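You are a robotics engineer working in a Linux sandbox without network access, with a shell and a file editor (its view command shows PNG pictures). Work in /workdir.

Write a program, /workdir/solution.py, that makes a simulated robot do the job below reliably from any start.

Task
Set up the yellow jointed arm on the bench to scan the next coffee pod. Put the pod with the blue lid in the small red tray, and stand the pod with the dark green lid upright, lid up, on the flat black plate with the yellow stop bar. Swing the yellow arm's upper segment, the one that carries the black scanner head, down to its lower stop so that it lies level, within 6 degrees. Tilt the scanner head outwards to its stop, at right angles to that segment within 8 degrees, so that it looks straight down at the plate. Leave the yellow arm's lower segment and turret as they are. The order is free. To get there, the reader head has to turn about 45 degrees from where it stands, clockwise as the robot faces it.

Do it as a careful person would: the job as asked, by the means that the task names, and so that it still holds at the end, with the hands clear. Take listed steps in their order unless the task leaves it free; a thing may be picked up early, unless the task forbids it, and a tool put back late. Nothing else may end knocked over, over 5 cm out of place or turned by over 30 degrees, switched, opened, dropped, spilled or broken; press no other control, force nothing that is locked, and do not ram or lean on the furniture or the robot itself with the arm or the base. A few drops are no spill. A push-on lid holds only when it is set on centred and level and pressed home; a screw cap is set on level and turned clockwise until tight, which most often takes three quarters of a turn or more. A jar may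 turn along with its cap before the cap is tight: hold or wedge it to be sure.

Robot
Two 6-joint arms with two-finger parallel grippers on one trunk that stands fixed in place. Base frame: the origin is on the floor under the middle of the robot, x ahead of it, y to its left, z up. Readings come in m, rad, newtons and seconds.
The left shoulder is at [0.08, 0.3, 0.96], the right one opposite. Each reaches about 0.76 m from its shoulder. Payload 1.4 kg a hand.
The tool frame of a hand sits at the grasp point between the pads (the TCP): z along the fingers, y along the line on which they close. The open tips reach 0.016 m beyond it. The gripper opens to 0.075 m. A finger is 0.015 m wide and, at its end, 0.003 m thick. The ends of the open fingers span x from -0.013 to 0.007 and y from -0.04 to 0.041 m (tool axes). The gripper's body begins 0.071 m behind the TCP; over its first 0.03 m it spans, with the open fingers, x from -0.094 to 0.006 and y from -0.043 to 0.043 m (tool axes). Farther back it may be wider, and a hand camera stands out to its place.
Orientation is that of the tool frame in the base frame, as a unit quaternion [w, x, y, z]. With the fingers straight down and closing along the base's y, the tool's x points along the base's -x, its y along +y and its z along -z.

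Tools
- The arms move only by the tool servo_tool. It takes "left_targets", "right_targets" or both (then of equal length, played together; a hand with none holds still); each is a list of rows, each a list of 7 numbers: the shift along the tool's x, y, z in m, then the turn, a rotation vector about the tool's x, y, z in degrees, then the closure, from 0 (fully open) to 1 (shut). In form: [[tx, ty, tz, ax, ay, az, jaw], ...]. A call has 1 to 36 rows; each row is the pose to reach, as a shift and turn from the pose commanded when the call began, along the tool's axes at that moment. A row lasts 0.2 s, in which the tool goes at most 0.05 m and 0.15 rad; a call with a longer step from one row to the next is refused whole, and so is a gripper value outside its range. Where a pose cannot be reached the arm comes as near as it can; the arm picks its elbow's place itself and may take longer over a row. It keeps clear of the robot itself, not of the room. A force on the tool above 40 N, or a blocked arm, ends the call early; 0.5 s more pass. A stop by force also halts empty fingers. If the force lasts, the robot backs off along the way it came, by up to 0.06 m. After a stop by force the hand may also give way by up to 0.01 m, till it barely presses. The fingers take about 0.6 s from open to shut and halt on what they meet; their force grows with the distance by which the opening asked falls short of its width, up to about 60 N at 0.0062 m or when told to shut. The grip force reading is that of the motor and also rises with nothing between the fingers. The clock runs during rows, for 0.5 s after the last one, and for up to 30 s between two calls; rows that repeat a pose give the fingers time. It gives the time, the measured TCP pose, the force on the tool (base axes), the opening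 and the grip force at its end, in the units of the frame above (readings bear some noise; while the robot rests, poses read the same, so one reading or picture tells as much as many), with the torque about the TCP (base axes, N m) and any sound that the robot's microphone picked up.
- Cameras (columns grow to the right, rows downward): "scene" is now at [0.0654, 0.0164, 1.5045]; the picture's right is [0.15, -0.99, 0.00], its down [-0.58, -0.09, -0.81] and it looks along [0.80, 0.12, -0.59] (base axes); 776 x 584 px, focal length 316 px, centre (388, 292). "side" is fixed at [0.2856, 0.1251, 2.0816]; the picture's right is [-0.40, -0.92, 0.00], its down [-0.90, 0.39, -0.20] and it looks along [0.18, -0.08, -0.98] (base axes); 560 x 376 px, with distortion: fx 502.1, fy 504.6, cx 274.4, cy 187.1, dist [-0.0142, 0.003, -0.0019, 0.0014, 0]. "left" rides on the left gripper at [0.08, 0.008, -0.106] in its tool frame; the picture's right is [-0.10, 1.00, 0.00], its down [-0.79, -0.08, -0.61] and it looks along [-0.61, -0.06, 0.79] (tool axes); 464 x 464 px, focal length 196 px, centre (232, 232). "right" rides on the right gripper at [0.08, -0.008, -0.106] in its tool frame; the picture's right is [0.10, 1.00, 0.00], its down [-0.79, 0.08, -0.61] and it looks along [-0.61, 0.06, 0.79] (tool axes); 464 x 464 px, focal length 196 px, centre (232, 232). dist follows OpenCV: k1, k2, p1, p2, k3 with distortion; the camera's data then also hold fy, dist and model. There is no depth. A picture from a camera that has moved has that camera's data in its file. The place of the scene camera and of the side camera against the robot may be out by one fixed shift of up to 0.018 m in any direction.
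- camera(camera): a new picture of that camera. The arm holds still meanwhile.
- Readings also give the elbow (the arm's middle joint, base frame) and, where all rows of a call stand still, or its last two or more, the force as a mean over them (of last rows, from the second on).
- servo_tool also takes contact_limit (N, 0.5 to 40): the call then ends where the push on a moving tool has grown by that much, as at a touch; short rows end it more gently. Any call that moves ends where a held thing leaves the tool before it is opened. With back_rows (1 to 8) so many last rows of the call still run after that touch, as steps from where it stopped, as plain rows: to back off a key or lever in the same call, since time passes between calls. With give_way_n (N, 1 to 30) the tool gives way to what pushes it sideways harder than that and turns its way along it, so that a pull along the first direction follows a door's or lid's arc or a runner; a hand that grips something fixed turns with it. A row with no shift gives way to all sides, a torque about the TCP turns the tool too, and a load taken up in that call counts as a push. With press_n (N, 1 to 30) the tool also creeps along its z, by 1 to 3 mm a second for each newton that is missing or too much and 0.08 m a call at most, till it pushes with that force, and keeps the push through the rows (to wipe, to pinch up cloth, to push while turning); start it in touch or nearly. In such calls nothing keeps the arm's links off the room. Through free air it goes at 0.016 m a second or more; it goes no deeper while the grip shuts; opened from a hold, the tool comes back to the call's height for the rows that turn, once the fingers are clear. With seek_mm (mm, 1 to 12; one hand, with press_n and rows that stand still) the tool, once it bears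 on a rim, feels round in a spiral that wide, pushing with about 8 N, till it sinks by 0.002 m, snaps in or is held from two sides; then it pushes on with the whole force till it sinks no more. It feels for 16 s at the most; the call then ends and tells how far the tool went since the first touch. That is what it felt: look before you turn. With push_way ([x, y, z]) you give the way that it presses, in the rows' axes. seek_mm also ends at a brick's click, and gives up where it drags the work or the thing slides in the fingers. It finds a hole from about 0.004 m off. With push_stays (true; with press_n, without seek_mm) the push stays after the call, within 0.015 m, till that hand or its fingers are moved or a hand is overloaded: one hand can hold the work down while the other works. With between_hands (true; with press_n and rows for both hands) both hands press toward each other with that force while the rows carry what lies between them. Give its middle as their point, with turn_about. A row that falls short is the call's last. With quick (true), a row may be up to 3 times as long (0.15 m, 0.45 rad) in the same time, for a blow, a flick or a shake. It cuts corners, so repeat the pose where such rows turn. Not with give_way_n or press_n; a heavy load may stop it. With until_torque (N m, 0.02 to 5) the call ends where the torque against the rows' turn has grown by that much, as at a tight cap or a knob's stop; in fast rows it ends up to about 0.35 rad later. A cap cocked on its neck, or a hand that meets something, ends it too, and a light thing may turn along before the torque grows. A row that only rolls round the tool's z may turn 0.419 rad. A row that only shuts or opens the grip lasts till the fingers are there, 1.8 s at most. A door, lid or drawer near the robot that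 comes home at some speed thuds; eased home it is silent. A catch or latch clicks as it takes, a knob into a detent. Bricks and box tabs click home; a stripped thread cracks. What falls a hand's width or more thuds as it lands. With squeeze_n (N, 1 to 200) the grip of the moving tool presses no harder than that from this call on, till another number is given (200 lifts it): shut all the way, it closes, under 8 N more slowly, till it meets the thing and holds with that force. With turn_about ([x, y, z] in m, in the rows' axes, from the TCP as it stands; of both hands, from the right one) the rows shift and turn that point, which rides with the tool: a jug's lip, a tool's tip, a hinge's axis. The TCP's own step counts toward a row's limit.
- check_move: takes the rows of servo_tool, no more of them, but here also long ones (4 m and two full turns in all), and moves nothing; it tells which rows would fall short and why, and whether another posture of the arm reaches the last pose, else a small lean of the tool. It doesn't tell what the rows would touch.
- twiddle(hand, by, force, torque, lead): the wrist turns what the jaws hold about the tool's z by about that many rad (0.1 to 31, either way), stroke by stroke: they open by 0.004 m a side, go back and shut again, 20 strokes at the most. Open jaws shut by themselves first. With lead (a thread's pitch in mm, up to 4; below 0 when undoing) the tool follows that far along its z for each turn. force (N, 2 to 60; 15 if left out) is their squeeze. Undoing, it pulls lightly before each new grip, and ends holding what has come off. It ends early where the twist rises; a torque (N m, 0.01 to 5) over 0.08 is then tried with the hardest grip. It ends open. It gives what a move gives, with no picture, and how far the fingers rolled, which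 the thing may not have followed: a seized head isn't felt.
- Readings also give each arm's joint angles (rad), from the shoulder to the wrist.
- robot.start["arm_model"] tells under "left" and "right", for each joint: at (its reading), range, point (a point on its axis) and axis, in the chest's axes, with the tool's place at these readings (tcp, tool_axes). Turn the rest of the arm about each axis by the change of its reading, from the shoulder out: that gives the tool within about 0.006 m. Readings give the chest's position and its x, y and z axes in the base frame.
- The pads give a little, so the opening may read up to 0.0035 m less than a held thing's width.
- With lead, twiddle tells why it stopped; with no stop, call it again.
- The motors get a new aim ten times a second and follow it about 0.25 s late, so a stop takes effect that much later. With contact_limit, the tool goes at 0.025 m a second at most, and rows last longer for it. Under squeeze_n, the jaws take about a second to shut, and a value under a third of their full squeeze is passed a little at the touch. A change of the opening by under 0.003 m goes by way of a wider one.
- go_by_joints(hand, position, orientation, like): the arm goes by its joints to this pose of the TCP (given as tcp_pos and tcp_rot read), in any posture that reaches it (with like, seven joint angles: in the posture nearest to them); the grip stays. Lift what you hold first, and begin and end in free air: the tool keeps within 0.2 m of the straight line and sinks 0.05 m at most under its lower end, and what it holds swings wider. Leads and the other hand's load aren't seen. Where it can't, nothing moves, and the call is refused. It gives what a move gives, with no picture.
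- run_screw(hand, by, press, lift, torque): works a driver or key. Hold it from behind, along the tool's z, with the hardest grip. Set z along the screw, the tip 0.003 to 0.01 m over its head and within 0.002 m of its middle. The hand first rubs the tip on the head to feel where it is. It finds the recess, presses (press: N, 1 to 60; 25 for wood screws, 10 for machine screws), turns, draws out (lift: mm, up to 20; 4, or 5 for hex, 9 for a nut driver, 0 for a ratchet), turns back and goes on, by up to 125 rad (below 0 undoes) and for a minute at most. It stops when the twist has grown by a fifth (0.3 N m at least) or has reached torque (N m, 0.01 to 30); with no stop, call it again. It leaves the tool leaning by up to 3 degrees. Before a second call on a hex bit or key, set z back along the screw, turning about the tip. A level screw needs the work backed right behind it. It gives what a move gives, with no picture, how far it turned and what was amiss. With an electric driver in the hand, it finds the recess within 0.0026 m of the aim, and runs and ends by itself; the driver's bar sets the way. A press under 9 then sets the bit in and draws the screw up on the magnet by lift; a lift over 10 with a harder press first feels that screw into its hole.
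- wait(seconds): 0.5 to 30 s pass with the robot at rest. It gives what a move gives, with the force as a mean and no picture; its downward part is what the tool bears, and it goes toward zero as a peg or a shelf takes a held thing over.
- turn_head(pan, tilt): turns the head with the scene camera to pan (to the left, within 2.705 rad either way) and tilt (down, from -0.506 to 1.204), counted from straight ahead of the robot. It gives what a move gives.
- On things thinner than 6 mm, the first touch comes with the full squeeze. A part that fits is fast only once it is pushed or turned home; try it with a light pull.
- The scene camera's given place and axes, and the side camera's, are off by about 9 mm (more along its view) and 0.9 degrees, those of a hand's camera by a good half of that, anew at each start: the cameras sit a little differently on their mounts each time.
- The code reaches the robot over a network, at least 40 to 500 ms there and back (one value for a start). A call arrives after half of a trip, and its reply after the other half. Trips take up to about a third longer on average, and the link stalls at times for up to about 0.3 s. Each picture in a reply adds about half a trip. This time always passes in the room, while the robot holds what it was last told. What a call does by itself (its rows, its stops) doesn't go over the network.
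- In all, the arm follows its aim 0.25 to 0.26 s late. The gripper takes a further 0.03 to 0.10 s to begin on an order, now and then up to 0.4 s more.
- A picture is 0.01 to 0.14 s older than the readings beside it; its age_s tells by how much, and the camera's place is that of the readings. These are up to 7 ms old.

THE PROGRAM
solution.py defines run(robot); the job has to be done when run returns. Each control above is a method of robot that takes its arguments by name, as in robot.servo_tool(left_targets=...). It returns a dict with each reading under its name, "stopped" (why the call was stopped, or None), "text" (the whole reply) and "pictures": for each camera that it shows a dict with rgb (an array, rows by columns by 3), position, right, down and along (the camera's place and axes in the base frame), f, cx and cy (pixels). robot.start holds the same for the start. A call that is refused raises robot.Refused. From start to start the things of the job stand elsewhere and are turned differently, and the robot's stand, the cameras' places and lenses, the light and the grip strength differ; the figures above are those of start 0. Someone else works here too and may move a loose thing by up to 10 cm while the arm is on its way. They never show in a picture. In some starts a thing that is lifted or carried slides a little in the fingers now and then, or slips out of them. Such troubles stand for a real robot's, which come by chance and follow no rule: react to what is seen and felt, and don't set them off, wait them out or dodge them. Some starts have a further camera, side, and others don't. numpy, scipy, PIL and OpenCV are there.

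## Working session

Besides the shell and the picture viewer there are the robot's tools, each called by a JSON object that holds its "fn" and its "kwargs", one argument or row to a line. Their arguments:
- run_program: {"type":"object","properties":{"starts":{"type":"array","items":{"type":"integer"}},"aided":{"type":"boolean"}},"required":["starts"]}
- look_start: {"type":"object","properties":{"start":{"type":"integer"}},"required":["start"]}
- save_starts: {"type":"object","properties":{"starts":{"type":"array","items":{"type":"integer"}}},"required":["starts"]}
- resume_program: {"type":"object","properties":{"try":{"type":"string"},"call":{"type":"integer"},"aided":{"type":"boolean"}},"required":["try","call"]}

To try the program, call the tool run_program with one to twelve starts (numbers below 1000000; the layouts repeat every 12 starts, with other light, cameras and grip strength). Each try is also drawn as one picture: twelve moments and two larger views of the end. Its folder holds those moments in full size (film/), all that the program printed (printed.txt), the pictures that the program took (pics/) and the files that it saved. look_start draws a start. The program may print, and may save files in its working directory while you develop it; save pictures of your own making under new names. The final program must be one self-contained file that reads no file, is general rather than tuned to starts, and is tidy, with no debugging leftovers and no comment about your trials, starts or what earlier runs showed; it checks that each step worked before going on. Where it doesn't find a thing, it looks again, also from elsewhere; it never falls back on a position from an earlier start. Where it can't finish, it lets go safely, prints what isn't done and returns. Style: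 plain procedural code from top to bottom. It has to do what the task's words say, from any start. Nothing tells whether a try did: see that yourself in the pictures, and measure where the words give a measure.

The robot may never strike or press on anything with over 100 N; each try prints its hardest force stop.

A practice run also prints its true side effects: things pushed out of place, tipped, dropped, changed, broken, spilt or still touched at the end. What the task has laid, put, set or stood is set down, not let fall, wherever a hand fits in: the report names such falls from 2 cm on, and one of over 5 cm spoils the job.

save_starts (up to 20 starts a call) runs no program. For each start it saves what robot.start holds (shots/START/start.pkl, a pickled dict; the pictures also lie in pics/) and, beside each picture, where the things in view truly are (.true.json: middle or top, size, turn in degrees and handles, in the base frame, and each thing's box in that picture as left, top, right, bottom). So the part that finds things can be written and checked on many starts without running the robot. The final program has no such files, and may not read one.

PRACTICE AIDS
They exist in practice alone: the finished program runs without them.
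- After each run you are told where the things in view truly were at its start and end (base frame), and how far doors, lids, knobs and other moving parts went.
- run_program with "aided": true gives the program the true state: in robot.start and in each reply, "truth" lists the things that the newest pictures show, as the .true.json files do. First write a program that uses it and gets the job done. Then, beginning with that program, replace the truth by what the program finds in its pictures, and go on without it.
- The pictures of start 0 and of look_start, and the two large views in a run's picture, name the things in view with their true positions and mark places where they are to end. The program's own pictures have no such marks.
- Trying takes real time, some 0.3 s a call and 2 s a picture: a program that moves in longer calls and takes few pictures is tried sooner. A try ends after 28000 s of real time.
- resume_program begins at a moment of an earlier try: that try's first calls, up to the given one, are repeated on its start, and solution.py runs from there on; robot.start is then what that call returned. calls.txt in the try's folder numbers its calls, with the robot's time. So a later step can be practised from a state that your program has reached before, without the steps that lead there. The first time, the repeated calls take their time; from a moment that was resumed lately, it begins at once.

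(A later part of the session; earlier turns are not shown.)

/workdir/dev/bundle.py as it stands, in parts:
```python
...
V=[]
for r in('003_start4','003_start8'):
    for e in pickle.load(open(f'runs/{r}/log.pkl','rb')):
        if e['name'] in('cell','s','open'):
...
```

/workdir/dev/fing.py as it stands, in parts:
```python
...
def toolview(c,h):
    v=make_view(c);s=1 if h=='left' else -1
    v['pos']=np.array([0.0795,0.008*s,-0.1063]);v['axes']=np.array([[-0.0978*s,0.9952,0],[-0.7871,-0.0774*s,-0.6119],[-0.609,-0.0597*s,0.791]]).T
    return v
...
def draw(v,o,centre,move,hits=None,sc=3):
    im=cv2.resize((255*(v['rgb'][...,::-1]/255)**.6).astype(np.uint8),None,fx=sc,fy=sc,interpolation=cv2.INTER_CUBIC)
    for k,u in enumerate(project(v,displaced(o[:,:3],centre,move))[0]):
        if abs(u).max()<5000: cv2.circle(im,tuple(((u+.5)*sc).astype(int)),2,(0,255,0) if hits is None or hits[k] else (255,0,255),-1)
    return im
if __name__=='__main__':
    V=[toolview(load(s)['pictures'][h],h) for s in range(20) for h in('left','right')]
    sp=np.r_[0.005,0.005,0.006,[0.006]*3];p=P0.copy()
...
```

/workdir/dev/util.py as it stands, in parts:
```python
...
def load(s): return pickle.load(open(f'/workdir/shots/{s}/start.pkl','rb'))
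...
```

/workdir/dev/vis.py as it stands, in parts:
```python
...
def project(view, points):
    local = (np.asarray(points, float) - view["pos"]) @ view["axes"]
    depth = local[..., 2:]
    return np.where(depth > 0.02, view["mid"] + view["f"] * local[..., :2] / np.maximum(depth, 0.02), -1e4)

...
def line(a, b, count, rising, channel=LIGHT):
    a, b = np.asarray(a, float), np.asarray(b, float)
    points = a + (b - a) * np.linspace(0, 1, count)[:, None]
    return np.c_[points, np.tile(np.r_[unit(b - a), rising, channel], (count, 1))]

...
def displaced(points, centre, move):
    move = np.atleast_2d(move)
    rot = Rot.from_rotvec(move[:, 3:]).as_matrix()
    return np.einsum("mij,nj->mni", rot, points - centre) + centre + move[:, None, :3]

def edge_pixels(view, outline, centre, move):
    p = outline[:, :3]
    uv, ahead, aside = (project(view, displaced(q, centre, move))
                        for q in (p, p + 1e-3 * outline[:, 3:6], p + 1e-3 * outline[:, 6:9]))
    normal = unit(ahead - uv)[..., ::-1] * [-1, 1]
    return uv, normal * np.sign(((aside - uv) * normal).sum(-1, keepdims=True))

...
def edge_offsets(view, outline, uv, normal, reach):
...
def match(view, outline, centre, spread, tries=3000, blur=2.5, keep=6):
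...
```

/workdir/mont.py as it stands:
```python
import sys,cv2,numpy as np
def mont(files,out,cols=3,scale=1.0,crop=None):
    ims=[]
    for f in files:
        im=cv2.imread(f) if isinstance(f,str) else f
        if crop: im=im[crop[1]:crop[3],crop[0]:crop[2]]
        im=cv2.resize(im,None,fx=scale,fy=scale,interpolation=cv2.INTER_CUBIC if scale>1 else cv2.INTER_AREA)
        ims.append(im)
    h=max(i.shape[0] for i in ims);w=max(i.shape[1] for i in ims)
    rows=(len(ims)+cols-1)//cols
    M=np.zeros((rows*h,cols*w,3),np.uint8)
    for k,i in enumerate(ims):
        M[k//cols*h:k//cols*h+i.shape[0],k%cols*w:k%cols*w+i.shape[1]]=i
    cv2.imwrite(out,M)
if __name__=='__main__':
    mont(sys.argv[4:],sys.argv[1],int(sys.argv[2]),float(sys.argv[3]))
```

View /workdir/v/a.png

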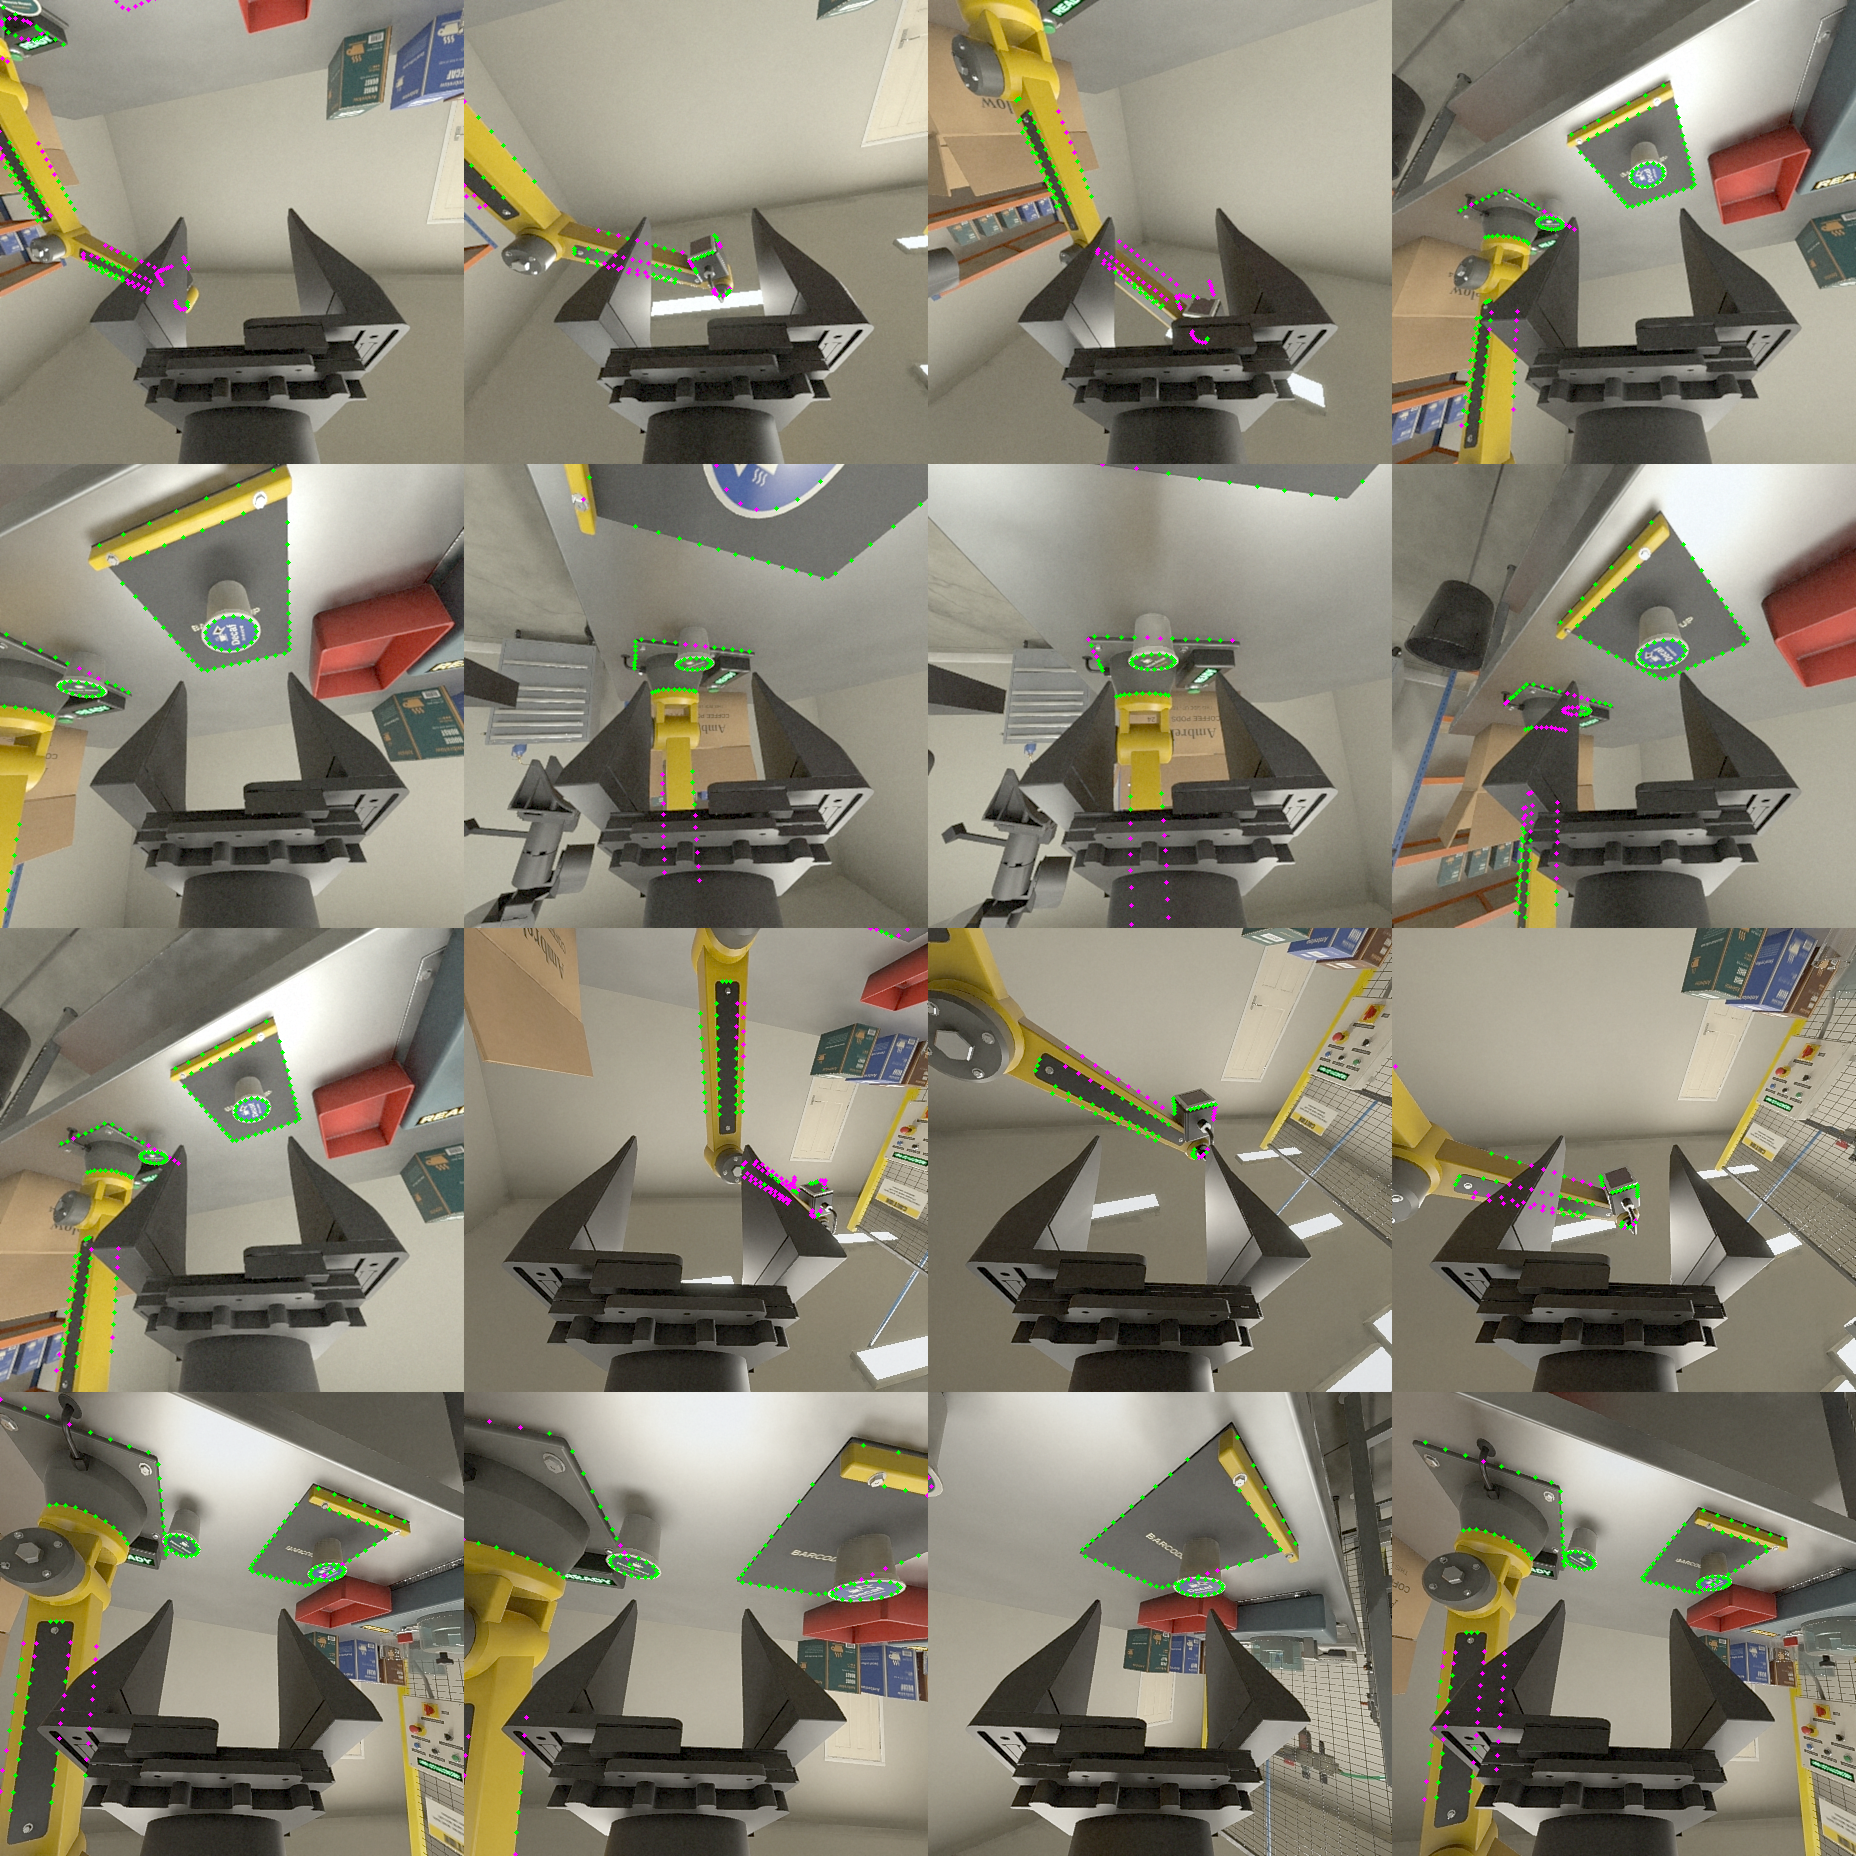

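```bash
cd /workdir; cat > dev/fing2.py <<'E'
import sys; sys.path.insert(0,'dev')
from util import *
from fing import *
# outer polyline y's at fixed z's (x=0.007), inner edge y's, slide z
P0=np.array([0.0375,0.039,0.0405,0.044,0.059,0.062,-0.058,0.016,-0.006,-0.044])
def outline(p,w,side):
    o=[];d=(w-0.075)/2
    for s in(1,-1):
        o+=[line([0.007,s*(p[2]+d),0.013],[0.007,s*(p[3]+d),-0.003],5,s*Y),
            line([0.007,s*(p[3]+d+.0015),-0.009],[0.007,s*(p[4]+d),-0.042],10,s*Y),line([0.007,s*(p[4]+d+.001),-0.047],[0.007,s*(p[5]+d),-0.056],4,s*Y)]
        if w>0.02: o+=[line([-0.016,s*(p[0]+d),0.011],[-0.042,s*(p[1]+d),-0.02],10,-s*Y)]
        o+=[line([0.007,s*(0.0385+d),p[7]],[0.007,s*(0.0395+d),p[7]],3,Z)]
    if w>0.07: o+=[line([0.007,side*0.008,p[6]],[0.007,side*0.022,p[6]],5,Z)]
    return np.concatenate(o)
G=[]
for r in('003_start4','003_start8'):
    L=pickle.load(open(f'runs/{r}/log.pkl','rb'))
    for h in('left','right'): G.append([(toolview(e['pic'],h),e['w'],1 if h=='left' else -1) for e in L if e['cam']==h and e['name'] in('open','half','shut')])
print([[w for _,w,_ in g] for g in G])
G+=[[(toolview(load(s)['pictures'][h],h),0.075,1 if h=='left' else -1)] for s in range(20) for h in('left','right')]
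sp=np.r_[0.005,0.005,0.006,[0.006]*3];p=P0.copy()
mv=[match(g[0][0],outline(p,*g[0][1:]),g[0][0]['pos'],sp,tries=1500)[0] for g in G]
for it in range(4):
    M=[]
    for g,m in zip(G,mv):
        M.append([])
        for v,w,s in g:
            o=outline(p,w,s);uv,n=edge_pixels(v,o,v['pos'],m);off,f=edge_offsets(v,o,uv[0],n[0],5-it);M[-1].append((uv[0]+off[:,None]*n[0],n[0],f))
    def res(x):
        r=[(x[:10]-P0)/0.01];C={}
        for k,(g,MM) in enumerate(zip(G,M)):
            m6=x[10+6*k:][:6];r.append(m6/sp*.5)
            for (v,w,s),(m,n,f) in zip(g,MM):
                if (w,s) not in C: C[w,s]=outline(x[:10],w,s)
                r+=[((project(v,displaced(C[w,s][:,:3],v['pos'],m6))[0]-m)*n).sum(1)[f]*(2 if len(g)>1 else 1)]
        r.append([(x[7]-0.016)/0.0001])
        return np.concatenate(r)
    r=least_squares(res,np.r_[p,np.ravel(mv)],loss='cauchy',f_scale=0.7,x_scale=0.01,max_nfev=5);p=r.x[:10];mv=r.x[10:].reshape(-1,6);print(p,np.median(abs(r.fun)),mv.mean(0),mv.std(0))
mont([draw(v,outline(p,w,s),v['pos'],m,None,2)[360:700,120:820] for g,m in list(zip(G,mv))[:2] for v,w,s in g],'v/a.png',3)
E
time python3 dev/fing2.py
```

```text
[[0.075, 0.0, 0.04], [0.075, 0.0, 0.04], [0.0751, 0.0, 0.04], [0.0751, 0.0, 0.04]]
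[ 0.0374  0.0388  0.0398  0.0428  0.0586  0.061  -0.0571  0.019  -0.006  -0.044 ] 0.2761024419599812 [ 0.0011  0.0003 -0.0084 -0.0005  0.0034 -0.0008] [0.005  0.0032 0.0056 0.0052 0.0053 0.005 ]
[ 0.0374  0.0388  0.0398  0.0428  0.0586  0.061  -0.0571  0.019  -0.006  -0.044 ] 0.27126742331744885 [ 0.0011  0.0003 -0.0084 -0.0005  0.0034 -0.0008] [0.005  0.0032 0.0056 0.0052 0.0053 0.005 ]
[ 0.0374  0.0388  0.0398  0.0428  0.0586  0.061  -0.0571  0.019  -0.006  -0.044 ] 0.26194512882482257 [ 0.0011  0.0003 -0.0084 -0.0005  0.0034 -0.0008] [0.005  0.0032 0.0056 0.0052 0.0053 0.005 ]
[ 0.0374  0.0388  0.0398  0.0428  0.0586  0.061  -0.0571  0.019  -0.006  -0.044 ] 0.24808860762818158 [ 0.0011  0.0003 -0.0084 -0.0005  0.0034 -0.0008] [0.005  0.0032 0.0056 0.0052 0.0053 0.005 ]
real	0m22.354s
user	0m22.565s
sys	0m1.600s
```

View /workdir/v/a.png

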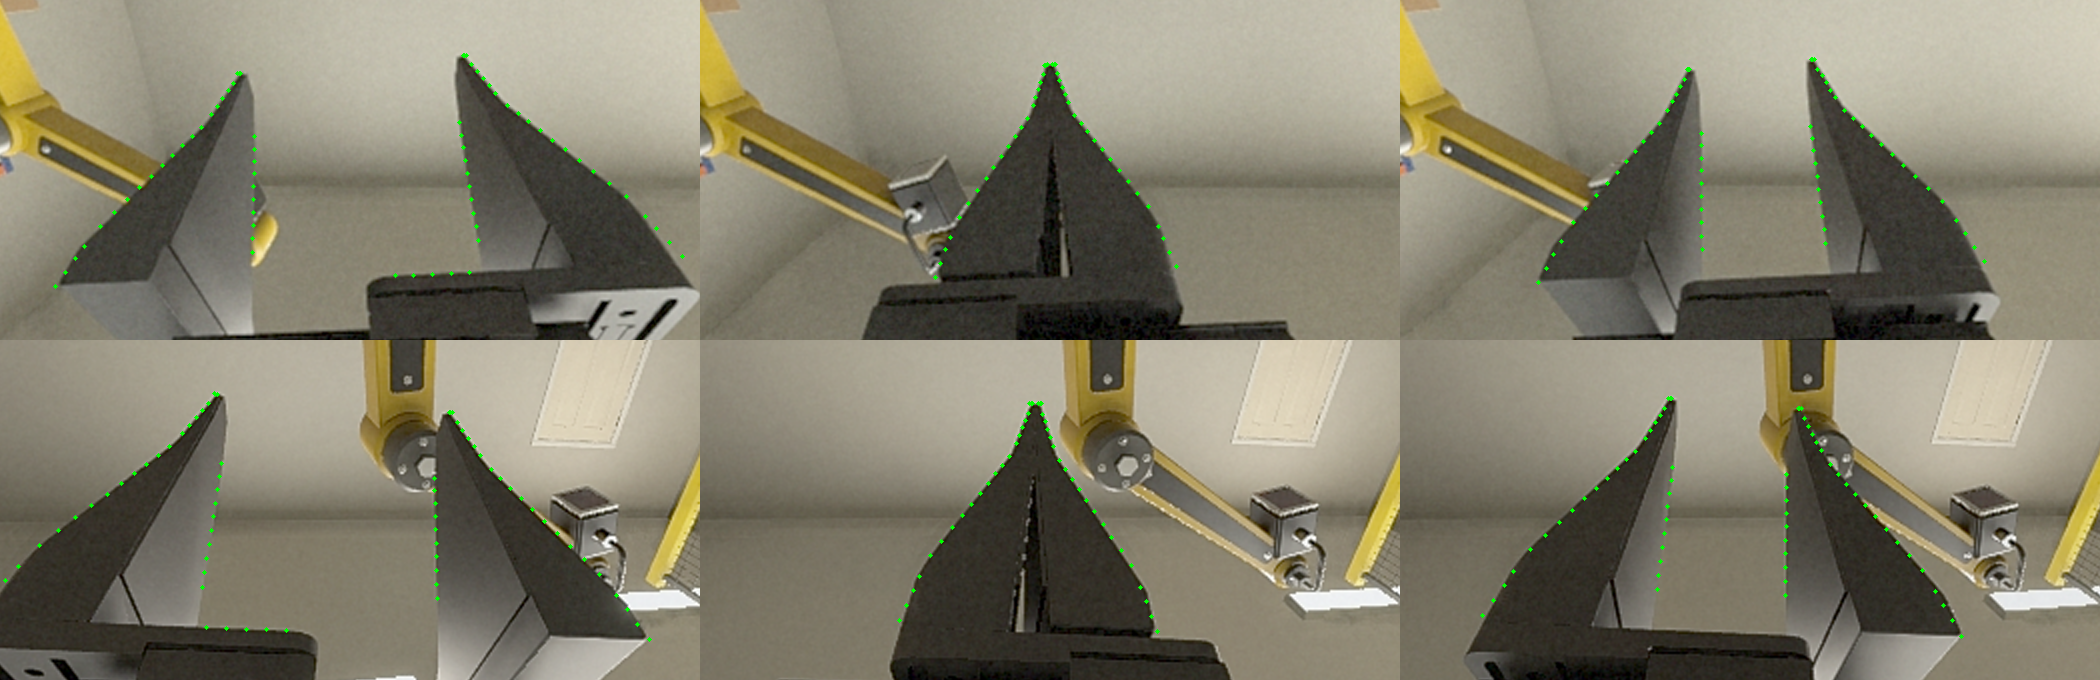

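```bash
cd /workdir; ls -la . dev; cat dev/vis.py
```

```text
.:
total 56
drwxr-xr-x  8 agent agent  4096 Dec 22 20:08 .
drwxr-xr-x 22 root  root   4096 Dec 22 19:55 ..
drwxr-xr-x  2 agent agent  4096 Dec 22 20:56 dev
-rw-r--r--  1 agent agent   713 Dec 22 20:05 mont.py
drwxr-xr-x  2 agent agent  4096 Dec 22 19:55 pics
drwxr-xr-x  5 agent agent  4096 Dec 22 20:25 runs
drwxr-xr-x 22 agent agent  4096 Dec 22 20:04 shots
-rw-r--r--  1 agent agent 15063 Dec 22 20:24 solution.py
drwxr-xr-x  3 agent agent  4096 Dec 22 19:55 start0
-rw-r--r--  1 agent agent   694 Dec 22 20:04 tools_list.py
drwxr-xr-x  2 agent agent  4096 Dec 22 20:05 v

dev:
total 88
drwxr-xr-x 2 agent agent 4096 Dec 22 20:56 .
drwxr-xr-x 8 agent agent 4096 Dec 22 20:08 ..
-rw-r--r-- 1 agent agent 1888 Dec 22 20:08 base0.py
-rw-r--r-- 1 agent agent 2823 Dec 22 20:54 bundle.py
-rw-r--r-- 1 agent agent 1734 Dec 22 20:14 calib.pkl
-rw-r--r-- 1 agent agent 5338 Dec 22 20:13 calib.py
-rw-r--r-- 1 agent agent 3482 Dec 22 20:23 cell.py
-rw-r--r-- 1 agent agent 2404 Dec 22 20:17 fing.py
-rw-r--r-- 1 agent agent 2328 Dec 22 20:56 fing2.py
-rw-r--r-- 1 agent agent 4840 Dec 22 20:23 kin.py
-rw-r--r-- 1 agent agent 2408 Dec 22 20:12 m1.py
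-rw-r--r-- 1 agent agent 1547 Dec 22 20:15 m2.py
-rw-r--r-- 1 agent agent  571 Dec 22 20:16 m3.py
-rw-r--r-- 1 agent agent 2619 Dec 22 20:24 mov.py
-rw-r--r-- 1 agent agent 1538 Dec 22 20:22 t1.py
-rw-r--r-- 1 agent agent  704 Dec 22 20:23 t2.py
-rw-r--r-- 1 agent agent  740 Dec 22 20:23 t3.py
-rw-r--r-- 1 agent agent 1856 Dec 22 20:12 util.py
-rw-r--r-- 1 agent agent 6219 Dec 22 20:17 vis.py
import numpy as np, cv2
from scipy.spatial.transform import Rotation as Rot
X, Y, Z = np.eye(3)
LIGHT, YELLOW, RED = 0, 1, 2

def unit(v):
    v = np.asarray(v, float)
    return v / np.maximum(np.linalg.norm(v, axis=-1, keepdims=True), 1e-12)

def turn(axis, degrees):
    return Rot.from_rotvec(np.asarray(axis, float) * np.radians(degrees)).as_matrix()

def make_view(picture):
    rgb = np.asarray(picture["rgb"], np.float32)
    r, g, b = rgb[..., 0], rgb[..., 1], rgb[..., 2]
    light = 16.0 * np.sqrt(rgb.mean(2) + 4.0)
    return {"rgb": rgb, "maps": np.stack([light, np.minimum(r, g) - b, r - g]),
            "pos": np.array(picture["position"], float),
            "axes": np.array([picture["right"], picture["down"], picture["along"]], float).T,
            "f": float(picture["f"]), "mid": np.array([picture["cx"], picture["cy"]]) - 0.5, "hidden": None}

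def project(view, points):
    local = (np.asarray(points, float) - view["pos"]) @ view["axes"]
    depth = local[..., 2:]
    return np.where(depth > 0.02, view["mid"] + view["f"] * local[..., :2] / np.maximum(depth, 0.02), -1e4)

def sample(image, uv):
    flat = uv.reshape(-1, 2).astype(np.float32)
    pad = -len(flat) % 1024
    grid = np.concatenate([flat, np.zeros((pad, 2), np.float32)]).reshape(-1, 1024, 2)
    out = cv2.remap(image, grid, None, cv2.INTER_LINEAR, borderMode=cv2.BORDER_REPLICATE)
    return out.reshape((-1,) + image.shape[2:])[:len(flat)].reshape(uv.shape[:-1] + image.shape[2:])

def in_sight(view, uv):
    rows, cols = view["rgb"].shape[:2]
    seen = (uv > 3).all(-1) & (uv[..., 0] < cols - 4) & (uv[..., 1] < rows - 4)
    return seen if view["hidden"] is None else seen & (sample(view["hidden"], uv) < 0.5)

def line(a, b, count, rising, channel=LIGHT):
    a, b = np.asarray(a, float), np.asarray(b, float)
    points = a + (b - a) * np.linspace(0, 1, count)[:, None]
    return np.c_[points, np.tile(np.r_[unit(b - a), rising, channel], (count, 1))]

def arc(centre, u, v, radius, degrees, sign=1, channel=LIGHT):
    a = np.radians(np.asarray(degrees, float))[:, None]
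    out = np.cos(a) * u + np.sin(a) * v
    return np.c_[centre + radius * out, np.cos(a) * v - np.sin(a) * u, sign * out, np.full(len(a), channel)]

def displaced(points, centre, move):
    move = np.atleast_2d(move)
    rot = Rot.from_rotvec(move[:, 3:]).as_matrix()
    return np.einsum("mij,nj->mni", rot, points - centre) + centre + move[:, None, :3]

def edge_pixels(view, outline, centre, move):
    p = outline[:, :3]
    uv, ahead, aside = (project(view, displaced(q, centre, move))
                        for q in (p, p + 1e-3 * outline[:, 3:6], p + 1e-3 * outline[:, 6:9]))
    normal = unit(ahead - uv)[..., ::-1] * [-1, 1]
    return uv, normal * np.sign(((aside - uv) * normal).sum(-1, keepdims=True))

def edge_scores(view, outline, centre, moves, blur):
    """Mean edge strength along the outline for each of the rigid moves."""
    key = ("slope", blur)
    if key not in view:
        soft = [cv2.GaussianBlur(m, (0, 0), blur) for m in view["maps"]]
        view[key] = [np.dstack(np.gradient(m)[::-1]) * 2.5 * np.hypot(blur, 0.8) for m in soft]
    uv, normal = edge_pixels(view, outline, centre, moves)
    score = np.zeros(uv.shape[:2])
    for channel in np.unique(outline[:, 9]).astype(int):
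        own = outline[:, 9] == channel
        slope = sample(view[key][channel], uv[:, own])
        across = (slope * normal[:, own]).sum(-1)
        size = np.linalg.norm(slope, axis=-1)
        score[:, own] = np.maximum(across / (size + 1e-6), 0) ** 6 * size / (size + 12.0)
    return (score * in_sight(view, uv)).mean(1)

def edge_offsets(view, outline, uv, normal, reach):
    steps = np.arange(-reach - 1, reach + 1.01, 0.25)
    at = uv[:, None, None] + steps[None, :, None, None] * normal[:, None, None] \
        + np.array([-1.0, 0, 1])[None, None, :, None] * (normal[:, ::-1] * [-1, 1])[:, None, None]
    profile = np.zeros(at.shape[:2])
    for channel in np.unique(outline[:, 9]).astype(int):
        own = outline[:, 9] == channel
        profile[own] = sample(view["maps"][channel], at[own]).mean(2)
    rise, steps = profile[:, 8:] - profile[:, :-8], steps[4:-4]
    best = np.argmax(rise * np.exp(-0.5 * (steps / reach) ** 2), 1)
    rows = np.arange(len(best))
    inner = np.clip(best, 2, len(steps) - 3)
    lo, top, hi = rise[rows, inner - 2], rise[rows, inner], rise[rows, inner + 2]
    offset = steps[inner] + 0.5 * np.clip(0.5 * (hi - lo) / np.maximum(2 * top - lo - hi, 1e-3), -1, 1)
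    return offset, (top > 7) & (best == inner) & in_sight(view, uv)

def refine(view, outline, centre, move, spread, reaches=(5, 4, 3, 2, 2)):
    spread = np.maximum(spread, 1e-7)
    move = np.array(move, float)
    for reach in reaches:
        uv, normal = edge_pixels(view, outline, centre, move)
        uv, normal = uv[0], normal[0]
        offset, found = edge_offsets(view, outline, uv, normal, reach)
        nudged = project(view, displaced(outline[:, :3], centre, move + 1e-5 * np.eye(6)))
        jac = ((nudged - uv) * normal).sum(-1).T / 1e-5 * spread
        step = np.zeros(6)
        for _ in range(4):
            weight = found / (1 + ((offset - jac @ step) / (0.3 * reach)) ** 2)
            info = jac.T @ (jac * weight[:, None]) + np.eye(6)
            step = np.linalg.solve(info, jac.T @ (weight * offset) - move / spread)
        move = move + step * spread
    hits = found & (np.abs(offset - jac @ step) < 1.0)
    return move, hits, in_sight(view, uv)

def match(view, outline, centre, spread, tries=3000, blur=2.5, keep=6):
    spread = np.asarray(spread, float)
    rng = np.random.default_rng(0)
    draws = np.r_[np.zeros((1, 6)), rng.normal(size=(tries, 6))] * (spread > 0)
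    for width in (0.3, 0.15, None):
        score = edge_scores(view, outline, centre, draws * spread, blur) * np.exp(-0.004 * (draws ** 2).sum(1))
        best = draws[np.argsort(-score)]
        if width:
            best = best[:tries // 75]
            draws = np.r_[best, np.repeat(best, 25, 0) + width * rng.normal(size=(25 * len(best), 6)) * (spread > 0)]
    fits = [refine(view, outline, centre, d * spread, spread) for d in best[:4 * keep:4]]
    return max(fits, key=lambda fit: fit[1].sum())
```

```bash
cd /workdir; cat dev/kin.py dev/cell.py dev/mov.py
```

```text
BENCH = 0.8
SIDE = {"left": 1.0, "right": -1.0}
POD_HEIGHT, POD_RADIUS = 0.045, 0.025
PLATE = np.array([0.0, 0.295, BENCH + 0.003])
SHOULDER_HUB = np.array([0.0, 0.0, BENCH + 0.13])
LOWER = np.array([0.0, np.sin(np.radians(10)), np.cos(np.radians(10))])
ELBOW_HUB = SHOULDER_HUB + 0.26 * LOWER
FINGER = np.array([[0.005, 0.002, 0.014], [-0.011, 0.002, 0.014], [0.004, 0.003, 0.0], [-0.02, 0.003, 0.0],
                   [0.004, 0.011, -0.02], [-0.034, 0.009, -0.02], [0.004, 0.02, -0.04], [-0.05, 0.018, -0.04],
                   [0.004, 0.024, -0.058], [-0.045, 0.024, -0.058], [-0.092, 0.024, -0.058],
                   [0.004, 0.024, -0.07], [-0.092, 0.024, -0.07]])
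BODY = np.array([[x, y, z, 0.006] for x in (0.0, -0.045, -0.088) for y in (-0.04, 0.0, 0.04) for z in (-0.077, -0.09)]
                + [[-0.045, 0, z, 0.032] for z in (-0.115, -0.14, -0.17)]
                + [[0.02, 0, -0.115, 0.009], [0.05, 0, -0.115, 0.011], [0.088, 0, -0.116, 0.022]])


def aim(heading, tilt, roll=0.0):
    """Tool axes: fingers down, then tilted forward, then swung to the heading."""
    return turn(Z, heading) @ turn(Y, -tilt) @ np.diag([-1.0, 1.0, -1.0]) @ turn(Z, roll)


def arm_posture(hand, pos, rot):
    """Spheres along the arm for a TCP pose in the base frame, and the reach to spare (m)."""
    wrist = pos + rot @ [-0.0446, 0.0, -0.166]
    foot = np.array([0.06, 0.3 * SIDE[hand], 0.96])
    out = unit((wrist - foot) * [1, 1, 0])
    pitch_axis = np.array([-out[1], out[0], 0.0])
    tool = rot[:, 2]
    sideways = tool @ pitch_axis
    link = unit(tool - sideways * pitch_axis)
    yaw_axis = (link @ out) * Z - link[2] * out
    shoulder, knuckle = foot + 0.02 * out, wrist - 0.074 * link
    far = np.linalg.norm(knuckle - shoulder)
    along = (knuckle - shoulder) / far
    near = min((far ** 2 + 0.264 ** 2 - 0.252 ** 2) / (2 * far), 0.264)
    elbow = shoulder + near * along + np.sqrt(0.264 ** 2 - near ** 2) * ((along @ out) * Z - along[2] * out)
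    forearm = knuckle - elbow
    pitch = np.arctan2(link @ out, -link[2]) - np.arctan2(forearm @ out, -forearm[2]) + 0.24
    roll = np.arccos(np.clip(-rot[:, 0] @ yaw_axis, -1, 1))
    lean = np.arctan2((elbow - shoulder) @ out, (elbow - shoulder)[2])
    angles = min(1.53 - abs(pitch), 1.4 - abs(np.arcsin(np.clip(sideways, -1, 1))), 2.05 - roll, 1.3 + lean, out[0])
    spare = min(0.516 - far, far - 0.12, 0.1 * angles)
    centres = np.array([wrist + 0.06 * yaw_axis, wrist - 0.035 * link] + [knuckle - k * forearm for k in np.linspace(0, 1, 6)])
    return np.c_[centres, [0.04, 0.04, 0.04, 0.035, 0.035, 0.04, 0.045, 0.05]], spare


def block(centre, half, axes=np.eye(3), rounded=False):
    """An obstacle: a box, or a cylinder about the third of its axes."""
    return np.r_[centre, half, np.ravel(axes), rounded]


def segment_axes(degrees):
    return turn(X, degrees)


def fixtures(lift):
    """The yellow arm and its fixed neighbours in the cell frame, the upper segment raised by lift degrees."""
    upper, lower, across = turn(X, lift), turn(X, 80), turn(Y, 90)
    return [block([0.03, 0, BENCH + 0.004], [0.1, 0.07, 0.005]),
            block([0.092, 0, BENCH + 0.019], [0.03, 0.064, 0.019]),
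            block([0.091, -0.04, BENCH + 0.04], [0.016, 0.016, 0.008], rounded=True),
            block([0, 0, BENCH + 0.035], [0.054, 0.054, 0.035], rounded=True),
            block([0, 0, BENCH + 0.08], [0.045, 0.045, 0.015], rounded=True),
            block(SHOULDER_HUB - 0.012 * X, [0.032, 0.032, 0.05], across, True),
            block(SHOULDER_HUB + 0.13 * LOWER, [0.023, 0.13, 0.024], lower),
            block(ELBOW_HUB - 0.014 * X, [0.032, 0.032, 0.046], across, True),
            block([0.025, 0.58, BENCH + 0.035], [0.12, 0.085, 0.035]),
            block([0.0, 0.58, BENCH + 0.1], [0.065, 0.065, 0.047], rounded=True),
            block([0.11, -0.37, BENCH + 0.145], [0.2, 0.16, 0.145]),
            block(ELBOW_HUB + upper @ [0, 0.135, 0], [0.019, 0.135, 0.019], upper),
            block(ELBOW_HUB + upper @ [-0.015, 0.23, -0.035], [0.04, 0.045, 0.045], upper)]


def distance(spheres, blocks):
    """Gap between each sphere and the nearest obstacle."""
    blocks = np.asarray(blocks)
    local = np.abs(np.einsum("nbi,bij->nbj", spheres[:, None, :3] - blocks[:, :3], blocks[:, 6:15].reshape(-1, 3, 3)))
    rounded = blocks[:, 15] > 0
    local[:, rounded, 0] = np.hypot(local[:, rounded, 0], local[:, rounded, 1])
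    local[:, rounded, 1] = 0.0
    over = local - blocks[:, 3:6]
    gap = np.linalg.norm(np.maximum(over, 0), axis=-1) + np.minimum(over.max(-1), 0)
    return gap.min(1) - spheres[:, 3]


def hand_spheres(pos, rot, width):
    finger = FINGER + [0, width / 2, 0]
    points = np.r_[finger, finger * [1, -1, 1], BODY[:, :3]]
    return np.c_[pos + points @ rot.T, np.r_[np.full(2 * len(FINGER), 0.002), BODY[:, 3]]]
DIM = dict(ux=0.016, uw=0.0105, uh=0.017, u0=0.039, lx=0.02, lw=0.013, lh=0.0226, l0=0.047, px0=-0.096, px1=0.096, pw=0.068,
           bx=-0.085, bz=0.013, kx=-0.068, kw=0.07, wx=0.024, wr=0.0125, hx=0.02, hw=0.02, h1=0.073, tr=0.0446, tz=0.066, kx1=0.127,
           mx=0.032, mr=0.025, wR=0.019, ex=-0.11)


def bar_sides(start, along, half_x, half_n, ends, eye, count, sign, channel):
    """The two long silhouette edges, seen from eye, of a bar that lies in the yellow arm's plane."""
    across = np.cross(X, along)
    corners = [sx * half_x * X + sn * half_n * across for sx in (1, -1) for sn in (1, -1)]
    side = unit(np.cross(along, start - eye))
    order = np.argsort([unit(start + c - eye - along * ((start - eye) @ along)) @ side for c in corners])
    return [line(start + corners[k] + ends[0] * along, start + corners[k] + ends[1] * along, count, s * sign * side, channel)
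            for k, s in ((order[0], -1), (order[-1], 1))]


def segment_outline(start, along, half_x, half_n, panel, first, ends, eye):
    """A yellow segment's silhouette and the black panel on its near face."""
    across, face = np.cross(X, along), start - half_x * X
    parts = bar_sides(start, along, half_x, half_n, ends, eye, 10, -1, YELLOW)
    if unit(eye - face - 0.12 * along)[0] < -0.25:
        parts += [line(face + s * panel * across + ends[0] * along, face + s * panel * across + ends[1] * along, 12, s * across) for s in (1, -1)]
        parts += [line(face + first * along + 0.005 * across, face + first * along - 0.005 * across, 3, -along)]
    return parts


def upper_outline(lift, eye):
    d = DIM
    along = turn(X, lift) @ Y
    wrist = ELBOW_HUB + 0.25 * along
    return np.concatenate(segment_outline(ELBOW_HUB, along, d["ux"], d["uh"], d["uw"], d["u0"], (0.055, 0.18), eye)
                          + [arc(wrist - d["wx"] * X, along, np.cross(X, along), d["wr"], range(-40, 200, 24))])


def base_outline(eye):
    """Edges of the parts of the cell that stay put: plate, stop bar, foot, turret and lower segment."""
    d = DIM
    y, z = PLATE[1], BENCH
    parts = segment_outline(SHOULDER_HUB, LOWER, d["lx"], d["lh"], d["lw"], d["l0"], (0.065, 0.195), eye)
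    for s in (1, -1):
        low = 0.003 * (s * (eye[1] - y) < d["pw"])
        parts += [line([-0.07, y + s * d["pw"], z + low], [0.088, y + s * d["pw"], z + low], 12, s * Y)]
    parts += [line([d["px1"], y - 0.06, z + 0.003], [d["px1"], y + 0.06, z + 0.003], 10, X),
              line([d["bx"], y - 0.04, z + d["bz"]], [d["bx"], y + 0.04, z + d["bz"]], 7, -X, YELLOW),
              line([d["px0"], y - 0.06, z + 0.003], [d["px0"], y + 0.06, z + 0.003], 7, X, YELLOW),
              line([d["kx"], -0.06, z], [d["kx"], 0.06, z], 8, -X),
              line([-0.06, d["kw"], z + 0.006 * (eye[1] < d["kw"])], [0.115, d["kw"], z + 0.006 * (eye[1] < d["kw"])], 12, Y)]
    facing = np.degrees(np.arctan2(eye[1], eye[0]))
    parts += [arc([0, 0, z + d["tz"]], X, Y, d["tr"], facing + np.arange(-60, 61, 12), channel=YELLOW)]
    parts[-1][:, 6:9] = Z
    return np.concatenate(parts)


def head_outline(lift, fold, eye):
    d = DIM
    wrist = ELBOW_HUB + turn(X, lift) @ [0, 0.25, 0]
    along = turn(X, lift - fold) @ -Z
    across = np.cross(X, along)
    end = wrist - d["hx"] * X + d["h1"] * along
    return np.concatenate(bar_sides(wrist, along, d["hx"], d["hw"], (0.045, 0.068), eye, 6, 1, LIGHT)
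                          + [line(end - 0.014 * across, end + 0.014 * across, 6, along)])
def read_pose(job, hand):
    w, x, y, z = job["reading"][hand + "_tcp_rot"]
    return np.array(job["reading"][hand + "_tcp_pos"], float), Rot.from_quat([x, y, z, w]).as_matrix()


def hand_pose(job, hand):
    """Where the hand truly is in the cell, as well as is known."""
    (pos, rot), (origin, axes), (shift, twist) = read_pose(job, hand), job["cell"], job["error"][hand]
    return axes.T @ (pos - origin) + shift, twist @ axes.T @ rot


def as_read(job, hand, pos, rot):
    """The reading that belongs to a true pose in the cell."""
    (origin, axes), (shift, twist) = job["cell"], job["error"][hand]
    return origin + axes @ (pos - shift), axes @ twist.T @ rot


def between(a, b, step, degrees=6.0):
    """Poses from a (left out) to b, no further apart than step and degrees."""
    swing = Rot.from_matrix(a[1].T @ b[1]).as_rotvec()
    count = int(np.ceil(max(np.linalg.norm(b[0] - a[0]) / step, np.degrees(np.linalg.norm(swing)) / degrees, 1)))
    return [(a[0] + k / count * (b[0] - a[0]), a[1] @ Rot.from_rotvec(k / count * swing).as_matrix()) for k in range(1, count + 1)]


def play(job, hand, poses, **options):
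    """Command poses (base frame, one a row). True if no stop ended them."""
    for first in range(0, len(poses), 36):
        pos, rot = job["command"][hand]
        part = poses[first:first + 36]
        rows = [[*map(float, rot.T @ (p - pos)), *map(float, Rot.from_matrix(rot.T @ r).as_rotvec(degrees=True)), job["jaw"][hand]]
                for p, r in part]
        job["reading"] = job["robot"].servo_tool(**{hand + "_targets": rows}, **options)
        job["command"][hand] = part[-1]
        if job["reading"]["stopped"]:
            print("stopped:", job["reading"]["stopped"])
            job["command"][hand] = read_pose(job, hand)
            return False
    return True


def move(job, hand, waypoints, step=0.03, **options):
    """Take the hand through poses in the cell along straight lines."""
    poses = [job["command"][hand]]
    for pos, rot in waypoints:
        poses += between(poses[-1], as_read(job, hand, pos, rot), step)
    return play(job, hand, poses[1:] + poses[-1:], **options)


def set_jaw(job, hand, width, **options):
    job["jaw"][hand] = float(np.clip(1 - width / 0.075, 0, 1))
    return play(job, hand, [job["command"][hand]] * 3, **options)


def begin(robot):
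    job = {"robot": robot, "reading": robot.start, "cell": (np.zeros(3), np.eye(3)),
           "error": {hand: (np.zeros(3), np.eye(3)) for hand in SIDE}, "jaw": {hand: 0.0 for hand in SIDE}}
    job["command"] = {hand: read_pose(job, hand) for hand in SIDE}
    return job
```

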